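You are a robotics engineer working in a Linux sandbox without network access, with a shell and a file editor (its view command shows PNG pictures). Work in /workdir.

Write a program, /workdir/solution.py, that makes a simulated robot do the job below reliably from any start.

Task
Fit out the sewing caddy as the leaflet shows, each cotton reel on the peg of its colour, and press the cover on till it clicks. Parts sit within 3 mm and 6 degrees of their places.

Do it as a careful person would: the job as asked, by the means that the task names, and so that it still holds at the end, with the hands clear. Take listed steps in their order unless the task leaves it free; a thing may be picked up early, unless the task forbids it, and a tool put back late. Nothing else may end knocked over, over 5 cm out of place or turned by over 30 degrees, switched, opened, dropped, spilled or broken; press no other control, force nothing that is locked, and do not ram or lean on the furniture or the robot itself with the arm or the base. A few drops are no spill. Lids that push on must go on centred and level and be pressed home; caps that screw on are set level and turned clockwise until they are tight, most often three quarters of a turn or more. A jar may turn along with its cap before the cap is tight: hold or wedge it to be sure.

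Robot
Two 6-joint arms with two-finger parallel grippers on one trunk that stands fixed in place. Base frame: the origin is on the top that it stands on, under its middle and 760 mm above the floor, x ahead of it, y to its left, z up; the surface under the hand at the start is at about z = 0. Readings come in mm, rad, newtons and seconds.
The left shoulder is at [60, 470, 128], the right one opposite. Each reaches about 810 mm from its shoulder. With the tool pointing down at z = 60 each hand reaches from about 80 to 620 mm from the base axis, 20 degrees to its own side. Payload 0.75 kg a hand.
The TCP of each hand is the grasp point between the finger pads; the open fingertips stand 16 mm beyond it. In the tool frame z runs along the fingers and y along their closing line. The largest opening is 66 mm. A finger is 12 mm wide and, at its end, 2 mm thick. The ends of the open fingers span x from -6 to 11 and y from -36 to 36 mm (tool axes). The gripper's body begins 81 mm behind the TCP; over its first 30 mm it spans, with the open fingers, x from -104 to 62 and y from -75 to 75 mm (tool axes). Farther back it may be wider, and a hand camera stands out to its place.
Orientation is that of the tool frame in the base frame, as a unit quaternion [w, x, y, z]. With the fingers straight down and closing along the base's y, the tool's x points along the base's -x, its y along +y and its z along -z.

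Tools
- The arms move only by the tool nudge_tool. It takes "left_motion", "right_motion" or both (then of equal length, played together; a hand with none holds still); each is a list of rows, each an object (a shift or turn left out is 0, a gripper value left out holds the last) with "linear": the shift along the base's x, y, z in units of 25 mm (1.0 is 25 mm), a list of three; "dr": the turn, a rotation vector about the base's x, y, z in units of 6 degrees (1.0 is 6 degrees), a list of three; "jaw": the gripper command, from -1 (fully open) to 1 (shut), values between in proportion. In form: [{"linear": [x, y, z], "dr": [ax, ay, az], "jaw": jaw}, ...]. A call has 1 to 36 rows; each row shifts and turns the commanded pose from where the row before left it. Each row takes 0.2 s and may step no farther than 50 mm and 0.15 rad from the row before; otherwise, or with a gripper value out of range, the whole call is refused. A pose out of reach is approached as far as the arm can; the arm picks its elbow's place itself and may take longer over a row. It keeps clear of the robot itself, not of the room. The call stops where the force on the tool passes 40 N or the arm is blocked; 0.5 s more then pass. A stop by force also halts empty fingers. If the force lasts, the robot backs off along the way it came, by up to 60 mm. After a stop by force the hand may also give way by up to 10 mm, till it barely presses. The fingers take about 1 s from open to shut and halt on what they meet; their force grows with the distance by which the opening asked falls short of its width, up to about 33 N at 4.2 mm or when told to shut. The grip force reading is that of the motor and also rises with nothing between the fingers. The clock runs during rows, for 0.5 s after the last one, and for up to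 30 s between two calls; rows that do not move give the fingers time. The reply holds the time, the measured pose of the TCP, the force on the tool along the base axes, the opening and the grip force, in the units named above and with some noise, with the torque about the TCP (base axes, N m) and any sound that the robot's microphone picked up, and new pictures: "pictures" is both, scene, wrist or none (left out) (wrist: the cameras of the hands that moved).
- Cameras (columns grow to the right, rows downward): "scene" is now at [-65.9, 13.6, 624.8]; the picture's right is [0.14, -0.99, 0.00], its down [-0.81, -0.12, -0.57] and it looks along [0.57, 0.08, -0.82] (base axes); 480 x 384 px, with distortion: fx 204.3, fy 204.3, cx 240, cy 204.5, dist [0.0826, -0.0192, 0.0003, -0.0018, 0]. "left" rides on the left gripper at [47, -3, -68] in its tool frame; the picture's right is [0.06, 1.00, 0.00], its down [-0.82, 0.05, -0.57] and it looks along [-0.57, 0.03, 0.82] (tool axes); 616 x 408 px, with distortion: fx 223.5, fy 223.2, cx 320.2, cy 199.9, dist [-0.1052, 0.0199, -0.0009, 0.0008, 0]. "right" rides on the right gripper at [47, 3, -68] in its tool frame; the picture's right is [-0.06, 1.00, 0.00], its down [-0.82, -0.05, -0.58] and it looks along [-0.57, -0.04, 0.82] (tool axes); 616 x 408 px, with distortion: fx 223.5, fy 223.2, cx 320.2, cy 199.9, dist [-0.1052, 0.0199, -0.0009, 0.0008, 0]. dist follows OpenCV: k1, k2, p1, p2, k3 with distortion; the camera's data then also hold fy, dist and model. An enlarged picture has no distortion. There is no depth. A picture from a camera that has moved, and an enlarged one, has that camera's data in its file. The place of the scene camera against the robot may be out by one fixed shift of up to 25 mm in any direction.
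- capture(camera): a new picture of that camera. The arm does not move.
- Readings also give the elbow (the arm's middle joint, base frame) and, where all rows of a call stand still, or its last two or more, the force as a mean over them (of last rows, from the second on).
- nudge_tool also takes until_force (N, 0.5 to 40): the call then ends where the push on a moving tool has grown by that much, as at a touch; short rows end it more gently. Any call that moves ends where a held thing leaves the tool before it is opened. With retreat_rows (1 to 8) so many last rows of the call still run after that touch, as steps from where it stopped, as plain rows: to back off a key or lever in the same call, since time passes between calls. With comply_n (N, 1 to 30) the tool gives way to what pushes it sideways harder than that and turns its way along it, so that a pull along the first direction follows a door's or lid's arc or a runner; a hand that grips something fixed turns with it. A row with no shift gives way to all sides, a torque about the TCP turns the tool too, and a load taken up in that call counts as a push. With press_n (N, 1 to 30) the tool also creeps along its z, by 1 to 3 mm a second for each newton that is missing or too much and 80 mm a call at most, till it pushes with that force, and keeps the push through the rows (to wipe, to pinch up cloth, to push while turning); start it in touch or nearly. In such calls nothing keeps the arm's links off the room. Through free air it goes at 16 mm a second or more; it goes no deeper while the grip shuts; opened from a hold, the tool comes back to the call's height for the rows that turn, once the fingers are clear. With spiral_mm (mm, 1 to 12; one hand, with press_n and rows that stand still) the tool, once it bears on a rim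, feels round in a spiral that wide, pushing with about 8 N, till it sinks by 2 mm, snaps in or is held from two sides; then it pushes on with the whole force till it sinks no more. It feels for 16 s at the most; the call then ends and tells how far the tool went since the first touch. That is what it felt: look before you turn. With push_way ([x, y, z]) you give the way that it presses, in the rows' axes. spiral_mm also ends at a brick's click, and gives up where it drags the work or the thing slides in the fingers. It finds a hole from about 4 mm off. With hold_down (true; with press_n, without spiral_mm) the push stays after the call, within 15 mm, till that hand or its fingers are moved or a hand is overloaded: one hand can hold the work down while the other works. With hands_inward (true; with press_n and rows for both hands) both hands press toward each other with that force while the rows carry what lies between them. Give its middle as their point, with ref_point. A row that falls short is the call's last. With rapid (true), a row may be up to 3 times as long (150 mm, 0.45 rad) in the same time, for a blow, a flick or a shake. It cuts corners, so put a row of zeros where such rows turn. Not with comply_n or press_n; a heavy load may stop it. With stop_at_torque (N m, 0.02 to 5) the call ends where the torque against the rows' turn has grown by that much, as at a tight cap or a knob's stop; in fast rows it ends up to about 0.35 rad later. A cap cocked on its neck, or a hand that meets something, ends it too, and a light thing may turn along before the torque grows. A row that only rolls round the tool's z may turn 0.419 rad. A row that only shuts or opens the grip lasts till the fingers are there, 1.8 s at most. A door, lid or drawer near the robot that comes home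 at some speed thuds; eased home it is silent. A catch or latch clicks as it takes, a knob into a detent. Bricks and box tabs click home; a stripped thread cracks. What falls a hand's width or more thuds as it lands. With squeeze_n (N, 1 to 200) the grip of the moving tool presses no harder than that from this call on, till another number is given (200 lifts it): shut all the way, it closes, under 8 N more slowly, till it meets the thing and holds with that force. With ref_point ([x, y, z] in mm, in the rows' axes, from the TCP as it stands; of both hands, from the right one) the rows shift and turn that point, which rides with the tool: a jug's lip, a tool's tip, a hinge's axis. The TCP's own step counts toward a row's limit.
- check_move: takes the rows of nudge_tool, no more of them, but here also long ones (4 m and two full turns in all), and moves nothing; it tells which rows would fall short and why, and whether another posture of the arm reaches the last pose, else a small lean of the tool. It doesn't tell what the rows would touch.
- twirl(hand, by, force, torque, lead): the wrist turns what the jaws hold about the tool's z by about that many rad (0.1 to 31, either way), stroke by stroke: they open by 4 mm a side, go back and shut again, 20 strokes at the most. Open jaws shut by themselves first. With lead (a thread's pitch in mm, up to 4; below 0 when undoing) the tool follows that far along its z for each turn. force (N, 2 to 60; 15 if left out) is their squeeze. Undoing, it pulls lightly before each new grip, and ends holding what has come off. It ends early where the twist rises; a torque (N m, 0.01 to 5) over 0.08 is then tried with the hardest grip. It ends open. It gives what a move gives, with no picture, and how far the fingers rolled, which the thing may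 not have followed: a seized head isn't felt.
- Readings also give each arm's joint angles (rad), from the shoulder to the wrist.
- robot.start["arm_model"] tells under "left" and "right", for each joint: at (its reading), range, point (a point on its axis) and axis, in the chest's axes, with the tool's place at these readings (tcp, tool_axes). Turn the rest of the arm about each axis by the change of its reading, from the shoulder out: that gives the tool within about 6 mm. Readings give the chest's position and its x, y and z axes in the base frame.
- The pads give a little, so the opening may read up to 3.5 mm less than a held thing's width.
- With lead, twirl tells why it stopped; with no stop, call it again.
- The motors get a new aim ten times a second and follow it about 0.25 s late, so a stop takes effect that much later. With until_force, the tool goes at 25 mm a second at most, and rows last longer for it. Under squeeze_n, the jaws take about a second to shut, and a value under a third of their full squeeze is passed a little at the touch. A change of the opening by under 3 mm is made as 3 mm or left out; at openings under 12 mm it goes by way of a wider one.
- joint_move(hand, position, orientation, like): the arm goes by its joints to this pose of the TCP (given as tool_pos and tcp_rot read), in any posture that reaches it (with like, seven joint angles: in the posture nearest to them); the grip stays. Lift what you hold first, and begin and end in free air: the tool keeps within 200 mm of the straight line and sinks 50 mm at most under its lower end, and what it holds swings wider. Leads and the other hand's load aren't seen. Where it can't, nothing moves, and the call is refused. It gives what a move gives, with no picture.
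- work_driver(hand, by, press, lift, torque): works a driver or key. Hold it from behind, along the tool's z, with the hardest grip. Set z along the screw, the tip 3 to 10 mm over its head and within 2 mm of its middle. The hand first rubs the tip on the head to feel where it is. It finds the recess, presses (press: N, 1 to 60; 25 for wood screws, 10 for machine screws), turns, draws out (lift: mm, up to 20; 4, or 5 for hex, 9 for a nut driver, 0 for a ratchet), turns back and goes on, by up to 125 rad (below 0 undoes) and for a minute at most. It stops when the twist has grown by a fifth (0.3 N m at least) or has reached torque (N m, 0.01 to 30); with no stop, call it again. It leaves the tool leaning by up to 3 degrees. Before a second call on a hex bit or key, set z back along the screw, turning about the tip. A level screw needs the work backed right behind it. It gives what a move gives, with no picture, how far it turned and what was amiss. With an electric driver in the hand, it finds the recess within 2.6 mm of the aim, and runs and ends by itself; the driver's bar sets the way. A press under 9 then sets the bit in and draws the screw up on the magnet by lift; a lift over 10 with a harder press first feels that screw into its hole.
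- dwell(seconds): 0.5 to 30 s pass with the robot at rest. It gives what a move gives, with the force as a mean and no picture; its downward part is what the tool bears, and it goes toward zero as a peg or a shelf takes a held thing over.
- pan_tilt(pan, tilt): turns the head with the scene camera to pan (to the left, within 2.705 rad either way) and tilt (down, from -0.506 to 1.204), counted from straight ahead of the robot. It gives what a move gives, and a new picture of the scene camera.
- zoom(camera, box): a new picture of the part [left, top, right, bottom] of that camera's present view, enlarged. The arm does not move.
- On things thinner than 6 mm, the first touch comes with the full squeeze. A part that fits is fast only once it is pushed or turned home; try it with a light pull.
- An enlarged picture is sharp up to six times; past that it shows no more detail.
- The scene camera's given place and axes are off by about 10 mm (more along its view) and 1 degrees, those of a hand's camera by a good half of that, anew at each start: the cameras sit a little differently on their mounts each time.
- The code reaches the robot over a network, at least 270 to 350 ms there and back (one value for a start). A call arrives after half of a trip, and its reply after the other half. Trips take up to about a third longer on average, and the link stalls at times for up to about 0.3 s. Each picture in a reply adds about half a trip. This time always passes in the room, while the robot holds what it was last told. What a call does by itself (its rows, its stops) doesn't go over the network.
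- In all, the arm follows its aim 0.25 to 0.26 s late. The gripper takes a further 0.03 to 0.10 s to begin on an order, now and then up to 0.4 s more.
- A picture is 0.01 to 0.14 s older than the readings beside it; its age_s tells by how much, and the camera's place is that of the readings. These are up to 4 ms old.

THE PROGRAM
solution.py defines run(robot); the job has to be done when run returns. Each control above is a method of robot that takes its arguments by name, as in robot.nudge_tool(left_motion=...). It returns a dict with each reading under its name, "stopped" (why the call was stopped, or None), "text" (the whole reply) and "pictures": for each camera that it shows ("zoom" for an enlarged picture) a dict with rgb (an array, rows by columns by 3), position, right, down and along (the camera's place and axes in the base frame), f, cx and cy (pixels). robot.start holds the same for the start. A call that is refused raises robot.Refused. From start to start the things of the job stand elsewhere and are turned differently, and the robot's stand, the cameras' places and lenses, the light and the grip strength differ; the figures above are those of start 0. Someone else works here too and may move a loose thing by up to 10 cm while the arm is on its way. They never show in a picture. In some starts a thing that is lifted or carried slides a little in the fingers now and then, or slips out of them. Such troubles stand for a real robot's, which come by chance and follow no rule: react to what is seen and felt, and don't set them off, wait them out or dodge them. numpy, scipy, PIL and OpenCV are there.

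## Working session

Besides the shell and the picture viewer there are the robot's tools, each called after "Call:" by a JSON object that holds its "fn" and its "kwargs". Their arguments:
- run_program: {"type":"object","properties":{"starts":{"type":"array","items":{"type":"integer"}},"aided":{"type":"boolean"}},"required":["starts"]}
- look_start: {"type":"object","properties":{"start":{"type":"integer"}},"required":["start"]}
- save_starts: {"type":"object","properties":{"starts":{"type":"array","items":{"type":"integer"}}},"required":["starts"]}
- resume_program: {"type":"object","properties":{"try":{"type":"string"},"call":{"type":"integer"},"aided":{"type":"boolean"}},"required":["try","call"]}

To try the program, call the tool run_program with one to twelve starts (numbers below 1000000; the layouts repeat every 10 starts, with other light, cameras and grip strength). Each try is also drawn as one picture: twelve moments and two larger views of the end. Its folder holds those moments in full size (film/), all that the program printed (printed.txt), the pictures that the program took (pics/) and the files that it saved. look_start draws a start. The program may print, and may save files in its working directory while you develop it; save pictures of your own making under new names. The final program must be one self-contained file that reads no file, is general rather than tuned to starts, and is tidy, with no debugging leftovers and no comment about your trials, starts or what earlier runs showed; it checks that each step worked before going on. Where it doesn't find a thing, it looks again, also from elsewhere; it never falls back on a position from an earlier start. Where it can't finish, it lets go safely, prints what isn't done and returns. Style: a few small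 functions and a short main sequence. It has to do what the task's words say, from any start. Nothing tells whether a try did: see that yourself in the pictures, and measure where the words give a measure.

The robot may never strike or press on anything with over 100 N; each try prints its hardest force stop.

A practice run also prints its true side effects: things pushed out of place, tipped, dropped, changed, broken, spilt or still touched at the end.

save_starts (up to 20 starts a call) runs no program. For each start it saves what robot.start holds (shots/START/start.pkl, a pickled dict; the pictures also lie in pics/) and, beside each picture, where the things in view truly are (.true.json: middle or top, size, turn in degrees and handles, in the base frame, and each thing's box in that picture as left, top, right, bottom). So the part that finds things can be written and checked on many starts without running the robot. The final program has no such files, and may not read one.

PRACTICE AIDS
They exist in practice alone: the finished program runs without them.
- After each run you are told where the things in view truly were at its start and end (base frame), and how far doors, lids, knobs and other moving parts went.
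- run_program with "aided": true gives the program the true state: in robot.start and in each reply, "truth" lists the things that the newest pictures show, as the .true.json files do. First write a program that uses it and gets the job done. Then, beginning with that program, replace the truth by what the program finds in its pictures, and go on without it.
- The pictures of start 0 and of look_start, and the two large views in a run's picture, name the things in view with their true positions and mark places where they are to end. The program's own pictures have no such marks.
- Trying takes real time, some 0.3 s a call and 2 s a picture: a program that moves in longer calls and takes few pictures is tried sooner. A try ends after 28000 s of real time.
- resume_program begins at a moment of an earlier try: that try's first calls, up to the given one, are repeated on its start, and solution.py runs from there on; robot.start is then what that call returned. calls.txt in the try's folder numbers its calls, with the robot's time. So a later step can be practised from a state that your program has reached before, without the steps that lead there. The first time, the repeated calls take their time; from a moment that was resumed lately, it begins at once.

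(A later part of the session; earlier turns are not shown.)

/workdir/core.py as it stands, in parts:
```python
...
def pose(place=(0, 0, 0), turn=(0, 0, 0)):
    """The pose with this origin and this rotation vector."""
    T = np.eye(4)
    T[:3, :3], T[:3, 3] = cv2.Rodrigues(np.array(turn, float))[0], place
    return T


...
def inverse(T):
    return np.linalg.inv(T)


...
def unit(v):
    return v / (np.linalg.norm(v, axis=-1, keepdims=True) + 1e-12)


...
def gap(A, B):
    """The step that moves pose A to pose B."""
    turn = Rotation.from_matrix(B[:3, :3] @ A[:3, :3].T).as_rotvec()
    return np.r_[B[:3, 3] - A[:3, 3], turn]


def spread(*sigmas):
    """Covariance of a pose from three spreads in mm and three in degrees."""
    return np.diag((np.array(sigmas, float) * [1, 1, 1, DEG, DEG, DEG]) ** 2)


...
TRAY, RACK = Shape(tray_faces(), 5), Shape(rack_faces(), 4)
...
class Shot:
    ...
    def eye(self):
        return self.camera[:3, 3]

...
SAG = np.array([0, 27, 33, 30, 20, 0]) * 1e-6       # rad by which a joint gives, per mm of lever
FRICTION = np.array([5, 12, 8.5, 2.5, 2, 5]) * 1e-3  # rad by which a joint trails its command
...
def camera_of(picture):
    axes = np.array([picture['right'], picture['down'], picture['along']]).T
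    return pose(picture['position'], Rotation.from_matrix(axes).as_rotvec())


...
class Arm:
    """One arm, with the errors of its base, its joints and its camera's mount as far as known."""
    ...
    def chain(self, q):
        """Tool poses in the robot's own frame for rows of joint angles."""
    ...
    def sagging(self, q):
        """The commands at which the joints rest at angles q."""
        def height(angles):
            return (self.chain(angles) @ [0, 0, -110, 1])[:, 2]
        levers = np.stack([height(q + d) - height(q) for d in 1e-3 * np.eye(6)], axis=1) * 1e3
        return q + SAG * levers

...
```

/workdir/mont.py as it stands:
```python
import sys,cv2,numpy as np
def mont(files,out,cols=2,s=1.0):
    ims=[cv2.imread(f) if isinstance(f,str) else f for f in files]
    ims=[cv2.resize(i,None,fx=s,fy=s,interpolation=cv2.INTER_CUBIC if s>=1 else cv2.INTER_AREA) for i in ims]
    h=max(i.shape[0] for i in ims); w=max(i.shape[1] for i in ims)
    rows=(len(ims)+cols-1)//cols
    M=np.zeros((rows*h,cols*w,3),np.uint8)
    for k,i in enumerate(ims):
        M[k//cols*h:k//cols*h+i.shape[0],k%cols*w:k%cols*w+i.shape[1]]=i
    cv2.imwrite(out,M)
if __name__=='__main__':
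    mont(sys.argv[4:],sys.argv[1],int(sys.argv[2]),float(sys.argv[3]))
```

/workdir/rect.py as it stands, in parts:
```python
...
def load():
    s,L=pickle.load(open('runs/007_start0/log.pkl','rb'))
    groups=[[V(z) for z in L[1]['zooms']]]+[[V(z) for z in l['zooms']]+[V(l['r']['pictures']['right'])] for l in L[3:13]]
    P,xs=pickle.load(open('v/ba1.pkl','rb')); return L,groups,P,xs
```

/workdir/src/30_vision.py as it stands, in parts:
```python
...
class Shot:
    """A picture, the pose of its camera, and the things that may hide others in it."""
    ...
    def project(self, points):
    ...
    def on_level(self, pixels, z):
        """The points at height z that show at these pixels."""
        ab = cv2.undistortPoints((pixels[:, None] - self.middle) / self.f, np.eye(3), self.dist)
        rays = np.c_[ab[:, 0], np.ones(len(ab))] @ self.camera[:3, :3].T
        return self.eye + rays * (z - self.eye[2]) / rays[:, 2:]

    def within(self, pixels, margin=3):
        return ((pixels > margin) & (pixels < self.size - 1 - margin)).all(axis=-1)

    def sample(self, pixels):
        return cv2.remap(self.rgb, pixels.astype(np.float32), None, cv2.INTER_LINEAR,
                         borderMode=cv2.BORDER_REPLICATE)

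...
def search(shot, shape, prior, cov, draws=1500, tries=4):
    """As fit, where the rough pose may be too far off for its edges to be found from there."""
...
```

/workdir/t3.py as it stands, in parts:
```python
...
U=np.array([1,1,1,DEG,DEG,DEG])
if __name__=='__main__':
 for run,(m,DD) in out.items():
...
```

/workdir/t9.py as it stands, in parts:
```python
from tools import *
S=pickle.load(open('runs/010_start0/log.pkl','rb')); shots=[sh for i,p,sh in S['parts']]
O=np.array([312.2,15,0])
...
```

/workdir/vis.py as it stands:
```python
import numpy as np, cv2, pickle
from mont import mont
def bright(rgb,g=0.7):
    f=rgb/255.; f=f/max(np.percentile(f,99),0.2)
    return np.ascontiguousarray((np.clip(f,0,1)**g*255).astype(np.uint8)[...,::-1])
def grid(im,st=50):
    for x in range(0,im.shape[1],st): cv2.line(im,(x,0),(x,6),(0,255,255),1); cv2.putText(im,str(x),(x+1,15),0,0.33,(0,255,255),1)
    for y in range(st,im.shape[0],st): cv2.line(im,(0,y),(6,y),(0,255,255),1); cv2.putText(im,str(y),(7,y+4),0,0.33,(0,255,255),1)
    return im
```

View /workdir/v/a.png

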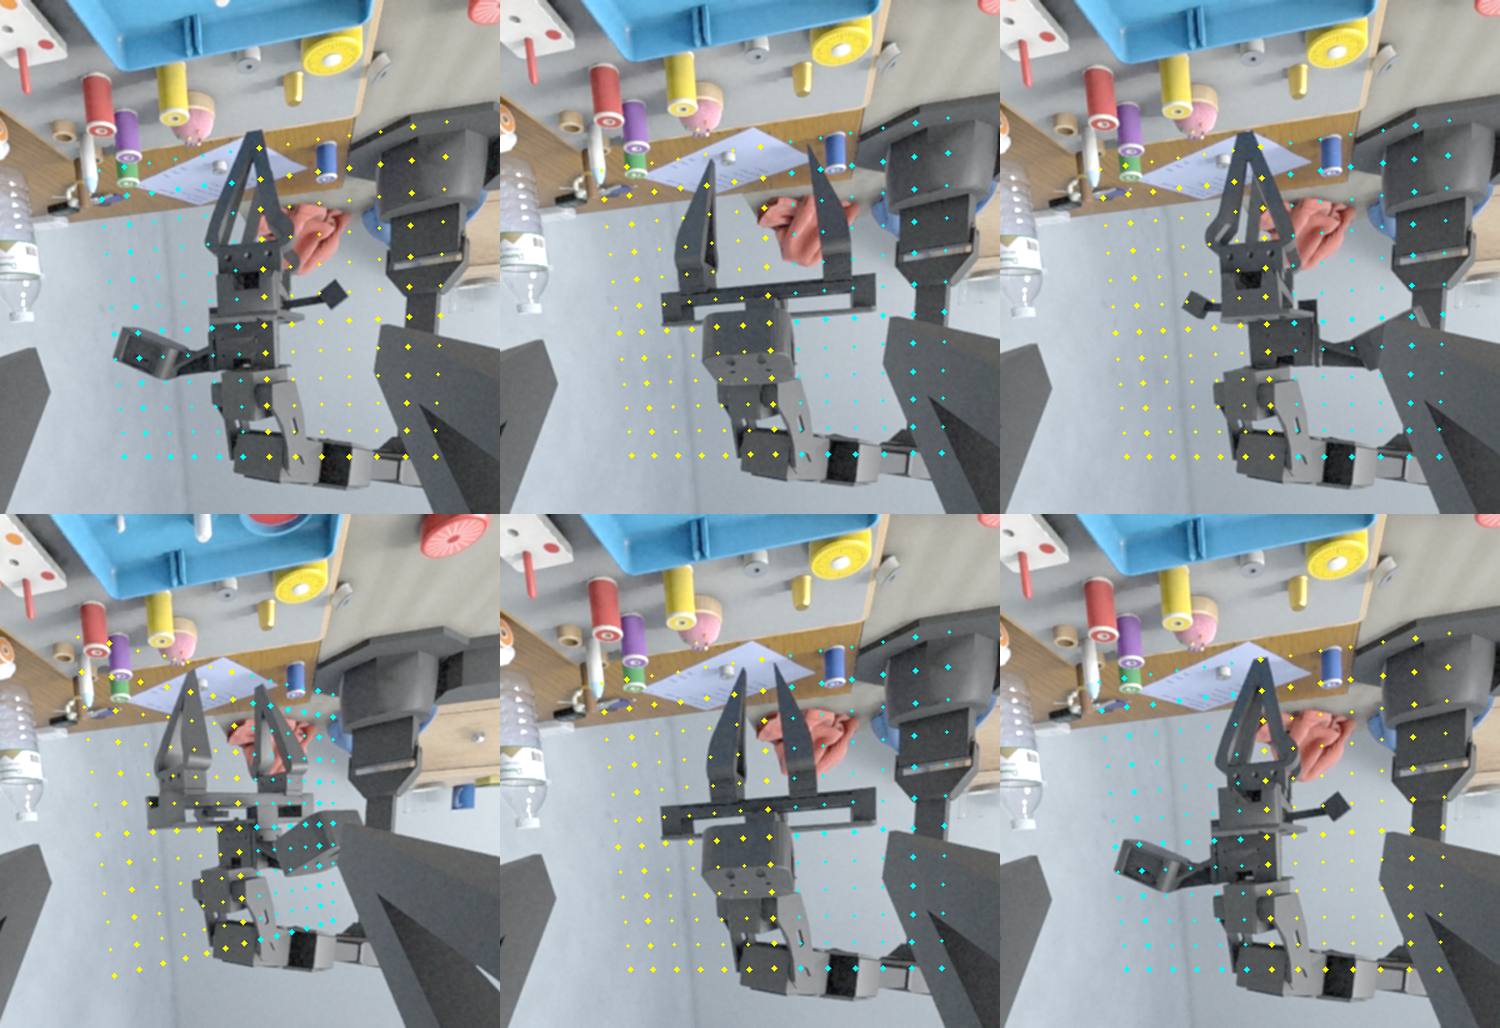

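```bash
cd /workdir
cat > t11.py <<'E'
from tools import *
import warnings; warnings.simplefilter('ignore')
np.set_printoptions(precision=1,suppress=True,linewidth=190,formatter={'float':lambda x:'%5.1f'%x})
class R: pass
st,_=pickle.load(open('runs/008_start0/log.pkl','rb')); r=R(); r.start=st; a=Arm(r,'left',np.eye(4))
for run in sys.argv[1:]:
  M=pickle.load(open(run+'/log.pkl','rb'))['moves']
  for h in ('left','right'):
    D=[m for m in M if m['side']==h and not m['stop']]; A=[];b=[];J_=[];I=[]
    for i,m in enumerate(D):
        path=m['path']; lead=list(itertools.accumulate(np.diff(path,axis=0),initial=np.zeros(6),func=lambda l,s:np.clip(l+s/.001,-1,1)))[-1]
        q=path[-1:]; lev=(a.sagging(q)-q)[0]/np.maximum(SAG,1e-9); T=a.chain(q)[0]
        J=np.array([gap(T,a.chain(q+d)[0]) for d in 1e-4*np.eye(6)]).T*1e4; B=np.eye(6); B[3:,3:]=T[:3,:3]; B[:3,:3]*=1e3; Mx=np.linalg.solve(J,B)
        for j in range(6):
            if abs(q[0,j]-path[0,j])>.005 and abs(lead[j])>.9:
                row=np.zeros(18); row[:6]=Mx[j]; row[6+j]=lev[j]/1e3; row[12+j]=lead[j]; A.append(row); b.append((q[0,j]-m['q'][j])*1e3); J_.append(j); I.append(i)
    A,b,J_,I=map(np.array,(A,b,J_,I)); w=np.ones(len(b))
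    for it in range(8):
        c=np.linalg.solve(A.T@(A*w[:,None])+1e-3*np.eye(18),A.T@(w*b)); res=b-A@c; w=1/(1+(res/3)**2)
    print(run,h,'cmd off',c[:6],'sag',c[6:12]+SAG*1e6,'fric',c[12:18]+FRICTION*1e3,'\n    res',np.array([res[J_==j].std() for j in range(6)]))
    if h=='left':
      for j in (1,2): print('   j',j,' '.join('%d:%.0f'%(i,x) for i,x in zip(I[J_==j],res[J_==j])))
E
python t11.py runs/011_start3 runs/011_start14
```

```text
runs/011_start3 left cmd off [ -1.3  -0.8  -1.6   2.7   1.5  -0.4] sag [  0.0  39.7  32.4  98.8 100.9   0.0] fric [  5.4   9.9   7.6   0.7   0.3   3.8] 
    res [  2.5   3.2   4.5   2.6   3.5   3.4]
   j 1 0:9 1:-1 2:-2 3:-1 4:2 5:6 6:4 18:-2 19:-1 20:4 21:2 22:5 23:-9 24:-8 25:-5 26:-5 27:0 29:-0 30:1 31:1 37:1 38:-1 39:1 45:3 46:3 47:0 49:2 53:-1 54:3 55:-1 56:1 61:1 62:2 63:4 64:1 69:0 70:4 71:-3 74:4 75:-0 77:2 78:2 79:1 83:-3 85:-3 86:-4 87:-1 88:-1 93:-3 94:-7 95:-1 99:-3 101:0 102:-1 103:-2 104:-0 107:-6 109:-3 110:-2 111:-5 114:2 115:0 117:1 118:2 119:-3 123:0 125:-1 126:1 127:-0 128:-4 130:2 131:2 133:3 134:5
   j 2 0:-15 1:-2 2:-2 3:-6 4:-4 5:-10 6:-14 8:0 18:1 19:-0 20:-5 21:-13 22:-5 23:1 24:1 25:-6 27:1 29:0 30:-9 31:-2 32:2 33:1 34:3 37:-3 38:-1 39:-5 40:-6 41:-2 43:-1 45:-7 46:-3 47:-0 48:-5 49:-3 50:2 53:-3 54:-1 55:-1 56:-3 57:-6 58:-1 59:1 61:6 62:-2 63:-2 64:1 65:-5 66:1 67:0 69:-1 70:-1 71:3 72:-3 73:-0 74:-2 75:0 77:-1 78:0 79:-0 80:-4 81:-1 83:4 85:3 86:9 87:0 88:4 89:4 90:-2 91:2 93:-1 94:9 95:1 96:5 97:8 101:2 102:6 103:5 104:5 105:-2 107:12 109:8 110:5 111:4 112:5 113:0 114:1 115:-0 117:3 118:-1 119:5 120:1 121:-0 122:5 123:3 125:5 126:3 127:-1 128:3 129:2 130:1 131:-0 133:2 134:-3
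runs/011_start3 right cmd off [ -0.5   0.0   0.4  -1.7   0.3   1.2] sag [  0.0  37.0  33.6 100.2  73.3   0.0] fric [  3.1  10.0   6.7   0.6   0.4   3.4] 
    res [  1.7   2.7   3.2   2.5   3.3   3.0]
runs/011_start14 left cmd off [  1.3   1.0  -0.4  -0.3  -1.5  -2.0] sag [  0.0  35.9  38.4  89.1  27.0   0.0] fric [  4.5  10.0   9.1   0.4   0.7   2.4] 
    res [  2.5   3.8   4.5   2.9   4.1   3.5]
   j 1 0:4 1:0 2:3 3:1 4:3 5:-2 6:-5 8:0 18:-2 19:-1 20:1 21:-3 22:1 23:-3 24:1 27:2 29:2 30:7 31:-0 34:-6 38:1 39:2 40:-3 45:1 46:8 47:0 53:0 54:2 55:1 56:0 61:3 62:-0 63:1 69:-4 70:0 71:-2 72:-4 74:3 75:3 77:1 78:5 79:5 80:5 81:-0 83:-0 85:-4 86:5 87:-3 93:-2 94:-3 95:2 96:3 99:2 101:-1 102:-2 103:-12 104:-9 105:-8 107:-3 109:-9 110:3 111:-3 114:1 115:-2 117:4 118:-1 119:-1 120:0 123:-1 125:5 126:-3 127:4 128:-2 130:-1 131:-4 133:6 134:8
   j 2 0:-6 1:-0 2:-6 3:-2 4:3 5:9 6:8 8:-2 18:0 19:2 20:1 21:-3 23:1 24:2 25:-3 27:-0 29:2 30:-7 31:0 32:6 33:-4 34:2 37:4 38:-8 39:-4 40:6 41:-2 43:-4 45:-3 46:-5 47:3 48:-2 49:-1 50:-3 53:-4 54:-1 55:-1 56:2 57:-1 58:-3 59:2 61:-4 62:4 63:2 64:2 65:-1 66:1 69:7 70:-1 71:1 72:6 73:-4 74:-2 75:-5 77:6 78:-4 79:-4 80:-5 83:-4 85:5 86:-5 87:-1 88:-7 90:0 91:0 93:6 94:5 95:0 96:-2 97:-0 101:1 102:4 103:6 104:2 105:1 107:-6 109:24 110:1 111:4 112:5 113:3 114:-2 115:1 117:2 118:-2 119:5 120:1 121:-0 122:-3 123:1 125:-5 126:6 127:-2 128:1 129:2 130:2 131:1 133:-7 134:-7
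runs/011_start14 right cmd off [  0.4  -0.1  -0.5   0.6   1.7   0.5] sag [  0.0  44.2  30.9 130.2  74.5   0.0] fric [  5.0  11.5   8.5   0.6   0.5   2.5] 
    res [  3.1   4.3   6.0   2.8   4.5   3.6]
```

```bash
cd /workdir && cat > old.py <<'E'
from tools import *
def load(run,n):
    f=glob.glob(f'runs/{run}/pics/{n}_*.json')[0]; p=json.load(open(f)); p['rgb']=cv2.imread(f[:-4]+'png')[...,::-1].copy(); return p
def layout(k):
    if k==0:
        S=pickle.load(open('runs/010_start0/log.pkl','rb')); return S['scene']
    a,b=[Shot(p,camera_of(p)) for p in (load(f'004_start{k}','003'),load(f'004_start{k}','004'))]
    x,y={1:(262,15),3:(262,15),2:(262,65)}.get(k,(312,15))
    f=search(b,TRAY,pose((x,y,0)),spread(15,15,15,1,1,1),4000)
    for s in (a,b): s.camera=inverse(f.pose)@s.camera
    return a,b
if __name__=='__main__':
    L=[layout(k) for k in range(10)]; pickle.dump(L,open('v/layouts.pkl','wb')); ims=[]
    for k,shots in enumerate(L):
        gx,gy=np.meshgrid(np.arange(450,-300,-1.6),np.arange(540,60,-1.6),indexing='ij'); pts=np.stack([gx,gy,0*gx],-1); im=np.zeros(gx.shape+(3,),np.float32)
        for s in shots[::-1]:
            u=s.project(pts); m=s.within(u); im[m]=s.sample(u)[m]
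        im=bright(im); cv2.putText(im,str(k),(3,14),0,.5,(0,255,255),1)
        for x in range(-200,401,100):
            for y in range(100,501,100): cv2.circle(im,(int((540-y)/1.6),int((450-x)/1.6)),1,(0,255,255),-1)
        ims.append(im)
    mont(ims,'v/a.png',5,1)
E
python old.py
```

```text
(no output)
```

View /workdir/v/a.png

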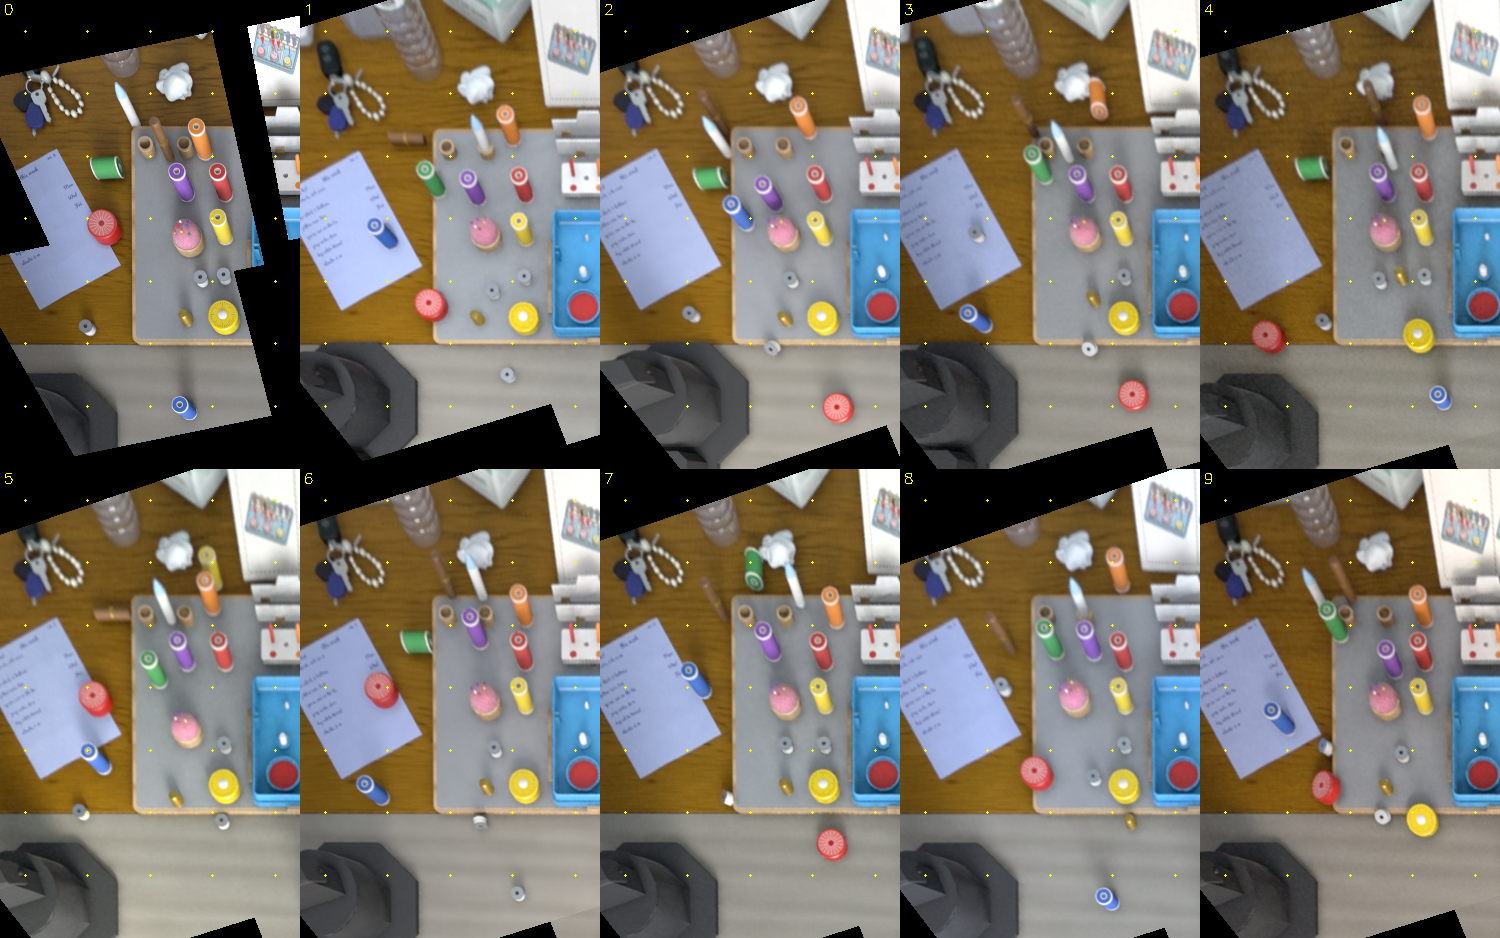

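```bash
cd /workdir
python - <<'E'
import json,glob
print(json.load(open(glob.glob('/workdir/shots/9/**/*scene*.true.json',recursive=True)[0])).__repr__()[:900])
E
cat > t12.py <<'E'
from tools import *
S=pickle.load(open('runs/011_start14/log.pkl','rb')); S2=pickle.load(open('runs/011_start3/log.pkl','rb'))
mont([grid(bright(s.rgb)) for s in S['leaf'][:2]+S2['leaf'][1:]],'v/a.png',2,1)
E
python t12.py
```

```text
{'time_s': 0.0, 'things': [{'name': 'reel rack', 'centre': [458.0, 15.0, 35.0], 'size': [236.0, 46.0, 36.0], 'yaw': -90.0, 'tilt': 0, 'foot_top_z': [17.0, 53.0], 'box': [222, 214, 283, 231]}, {'name': 'red cotton reel', 'centre': [442.0, 192.0, 29.0], 'size': [25.0, 24.0, 40.0], 'yaw': -90.0, 'tilt': 0, 'foot_top_z': [9.0, 49.0], 'box': [203, 214, 211, 226]}, {'name': 'orange cotton reel', 'centre': [510.0, 192.0, 29.0], 'size': [25.0, 24.0, 40.0], 'yaw': -90.0, 'tilt': 0, 'foot_top_z': [9.0, 49.0], 'box': [208, 202, 215, 213]}, {'name': 'yellow cotton reel', 'centre': [375.0, 192.0, 29.0], 'size': [25.0, 24.0, 40.0], 'yaw': -90.0, 'tilt': 0, 'foot_top_z': [9.0, 49.0], 'box': [198, 228, 207, 240]}, {'name': 'green cotton reel', 'centre': [487.0, 325.0, 29.0], 'size': [25.0, 24.0, 40.0], 'yaw': 169.0, 'tilt': 0, 'foot_top_z': [9.0, 49.0], 'box': [174, 204, 182, 214]}, {'name': 'blue cotto
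```

View /workdir/v/a.png

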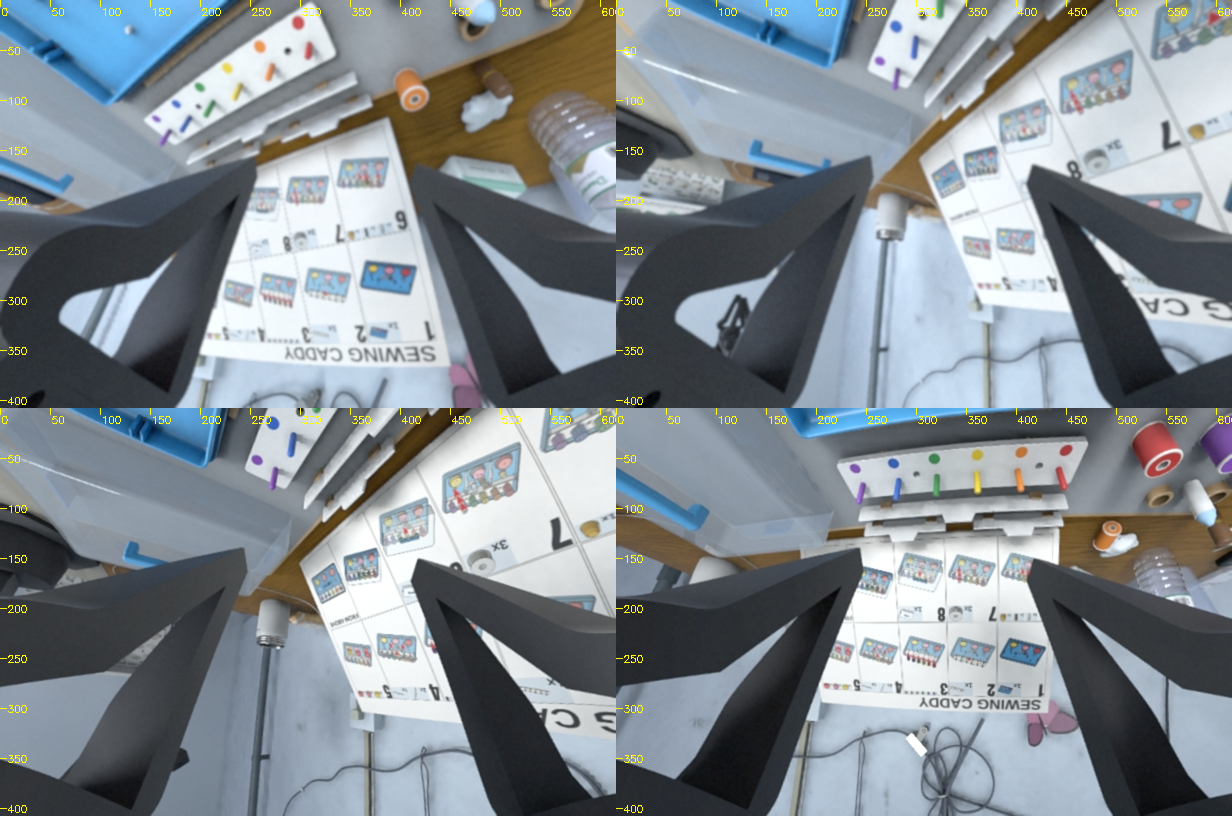

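```bash
cd /workdir && cat > t12.py <<'E'
from tools import *
S=pickle.load(open('runs/011_start14/log.pkl','rb')); S2=pickle.load(open('runs/011_start3/log.pkl','rb')); shots=S['leaf'][:2]+S2['leaf'][1:]
def tri(pairs):
    A=np.zeros((3,3));b=np.zeros(3)
    for k,u in pairs:
        sh=shots[k]; d=unit(sh.on_level(np.array([u])*1.,0)[0]-sh.eye); M=np.eye(3)-np.outer(d,d); A+=M; b+=M@sh.eye
    p=np.linalg.solve(A,b); return p,[shots[k].project(p)-u for k,u in pairs]
print(tri([(0,(446,367)),(3,(432,305))])); print(tri([(0,(200,355)),(1,(365,304)),(2,(360,300)),(3,(201,294))])); print(tri([(0,(387,117)),(3,(443,122))])); print(tri([(1,(303,157)),(2,(299,154)),(3,(185,138))]))
E
python t12.py; grep -n "def \|^[a-zA-Z]*=" ba4.py | head -20; sed -n 1,40p ba4.py | cut -c1-220
```

```text
(array([385.96, 138.01, 264.01]), [array([0.13, 1.17]), array([-0.01, -0.69])])
(array([ 433.85, -295.08,  266.69]), [array([-0.21,  0.41]), array([-1.03, -0.16]), array([1.04, 0.77]), array([ 0.25, -0.94])])
(array([260.89, 143.14,  13.95]), [array([ 0.27, -1.03]), array([-0.56,  0.72])])
(array([ 263.91, -264.88,   10.25]), [array([-0.26,  1.55]), array([ 0.18, -0.77]), array([ 0.42, -0.75])])
4:G=G+[[V(z) for z in l['zooms']]+[V(l['r']['pictures']['right'])] for l in (L[14],L[15],L[17],L[18])]
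5:xs=np.vstack([xs,pickle.load(open('v/ba3.pkl','rb'))])
6:def box(lo,hi,c,col,n=(20,20,4),only=None,m=1.5):
21:def model2(p,c):
32:K=[k for k in P if k not in('ps','dz','kx0','kx1','qy')]
from rect import *
import ba2
L,G,P,xs=load()
G=G+[[V(z) for z in l['zooms']]+[V(l['r']['pictures']['right'])] for l in (L[14],L[15],L[17],L[18])]
xs=np.vstack([xs,pickle.load(open('v/ba3.pkl','rb'))])
def box(lo,hi,c,col,n=(20,20,4),only=None,m=1.5):
    C=[]
    lo,hi=np.array(lo,float),np.array(hi,float)
    for ax in range(3):
        i,j=(ax+1)%3,(ax+2)%3
        for si in (0,1):
            for sj in (0,1):
                a=np.zeros(3); a[i]=(lo,hi)[si][i]; a[j]=(lo,hi)[sj][j]; b=a.copy(); a[ax]=lo[ax]+m; b[ax]=hi[ax]-m
                if only and not only(ax,si,sj): continue
                vi=(c[i]-a[i])*(2*si-1)>0; vj=(c[j]-a[j])*(2*sj-1)>0
                l=line(a,b,n[ax]); out=np.cross(l[1][0],c-a)@(a-(lo+hi)/2)>0
                C.append((col if vi!=vj else 'none',l if out else rev(l)))
    return C
COL['none']=(0,-99,5,6)
P.update(gx=381,gy=-242,gz=90,gl=50,gw=6,gt=8,lx=134,lw=25,lz=27,lz0=11,dz=44,dz1=31,dt=1.5,kx0=17.5,kx1=24.5,ky=42.5,kw=5.3,kz=27,qx=29.5,qw=5.3,qz=30,qy=120,sy=75)
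def model2(p,c):
    X,T,N=model(p,c); C=[]; A,B=O[0]+p['ox'],O[1]+p['oy']
    C+=box([p['gx']-p['gl'],p['gy']-p['gw'],p['gz']-p['gt']],[p['gx']+p['gl'],p['gy']+p['gw'],p['gz']],c,'tray',(20,4,3),m=2)
    C+=box([p['gx']-p['lx']-2,p['gy']-p['lw'],p['lz0']],[p['gx']-p['lx'],p['gy']+p['lw'],p['lz']],c,'tray',(1,12,5),lambda ax,i,j:ax>0)
    for x,y,h in ((510,15,126),(540,15+p['sy'],57),(540,15-p['sy'],57)):
        C+=box([x-p['dt'],y-15,20],[x+p['dt'],y+15,p['dz']],c,'light',(1,8,1),lambda ax,i,j:ax==1 and i==1)
        for s in (1,-1): C+=box([x-p['dt'],min(y+s*21,y+s*h),20],[x+p['dt'],max(y+s*21,y+s*h),p['dz1']],c,'light',(1,12,1),lambda ax,i,j:ax==1 and i==1)
    for s in (1,-1):
        for t in (1,-1):
            C+=[('any',line([A+p['kx0']+1,B+s*p['ky']+t*p['kw'],p['kz']],[A+p['kx1']-1,B+s*p['ky']+t*p['kw'],p['kz']],5)),('any',line([A+p['qx']+t*p['qw'],B+s*(p['qy']+1),p['qz']],[A+p['qx']+t*p['qw'],B+s*(p['qy']+6),p['
    a=flat(C); return np.vstack([X,a[0]]),np.vstack([T,a[1]]),np.r_[N,a[2]]
K=[k for k in P if k not in('ps','dz','kx0','kx1','qy')]
bundle(model2,P,K,G,xs,(12,8,6,4,3,3))
pickle.dump((P,xs),open('v/ba4.pkl','wb'))
ex,ey,ez=np.eye(3); r=lambda i,*a,**k:rectify(G[i],xs[i],*a,**k); c=np.array([P['gx'],P['gy'],0]); O2=O+[P['ox'],P['oy'],0]
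mont([r(13,c-[133,0,0],ey,ez,(100,-100),(0,100),k=3,st=10),r(12,c-[0,6,0],ex,ez,(-60,60),(50,100),k=5),r(11,c+[0,0,70],ex,ey,(-60,140),(-105,105),k=2,st=10),
  r(0,O2-[93,0,0],ey,ez,(140,90),(0,35),k=12),r(8,O2+[2,0,0],ey,ez,(-60,-110),(10,70),k=6),r(0,O2+[2,0,0],ey,ez,(110,60),(10,45),k=12)],'v/a.png',3)
```

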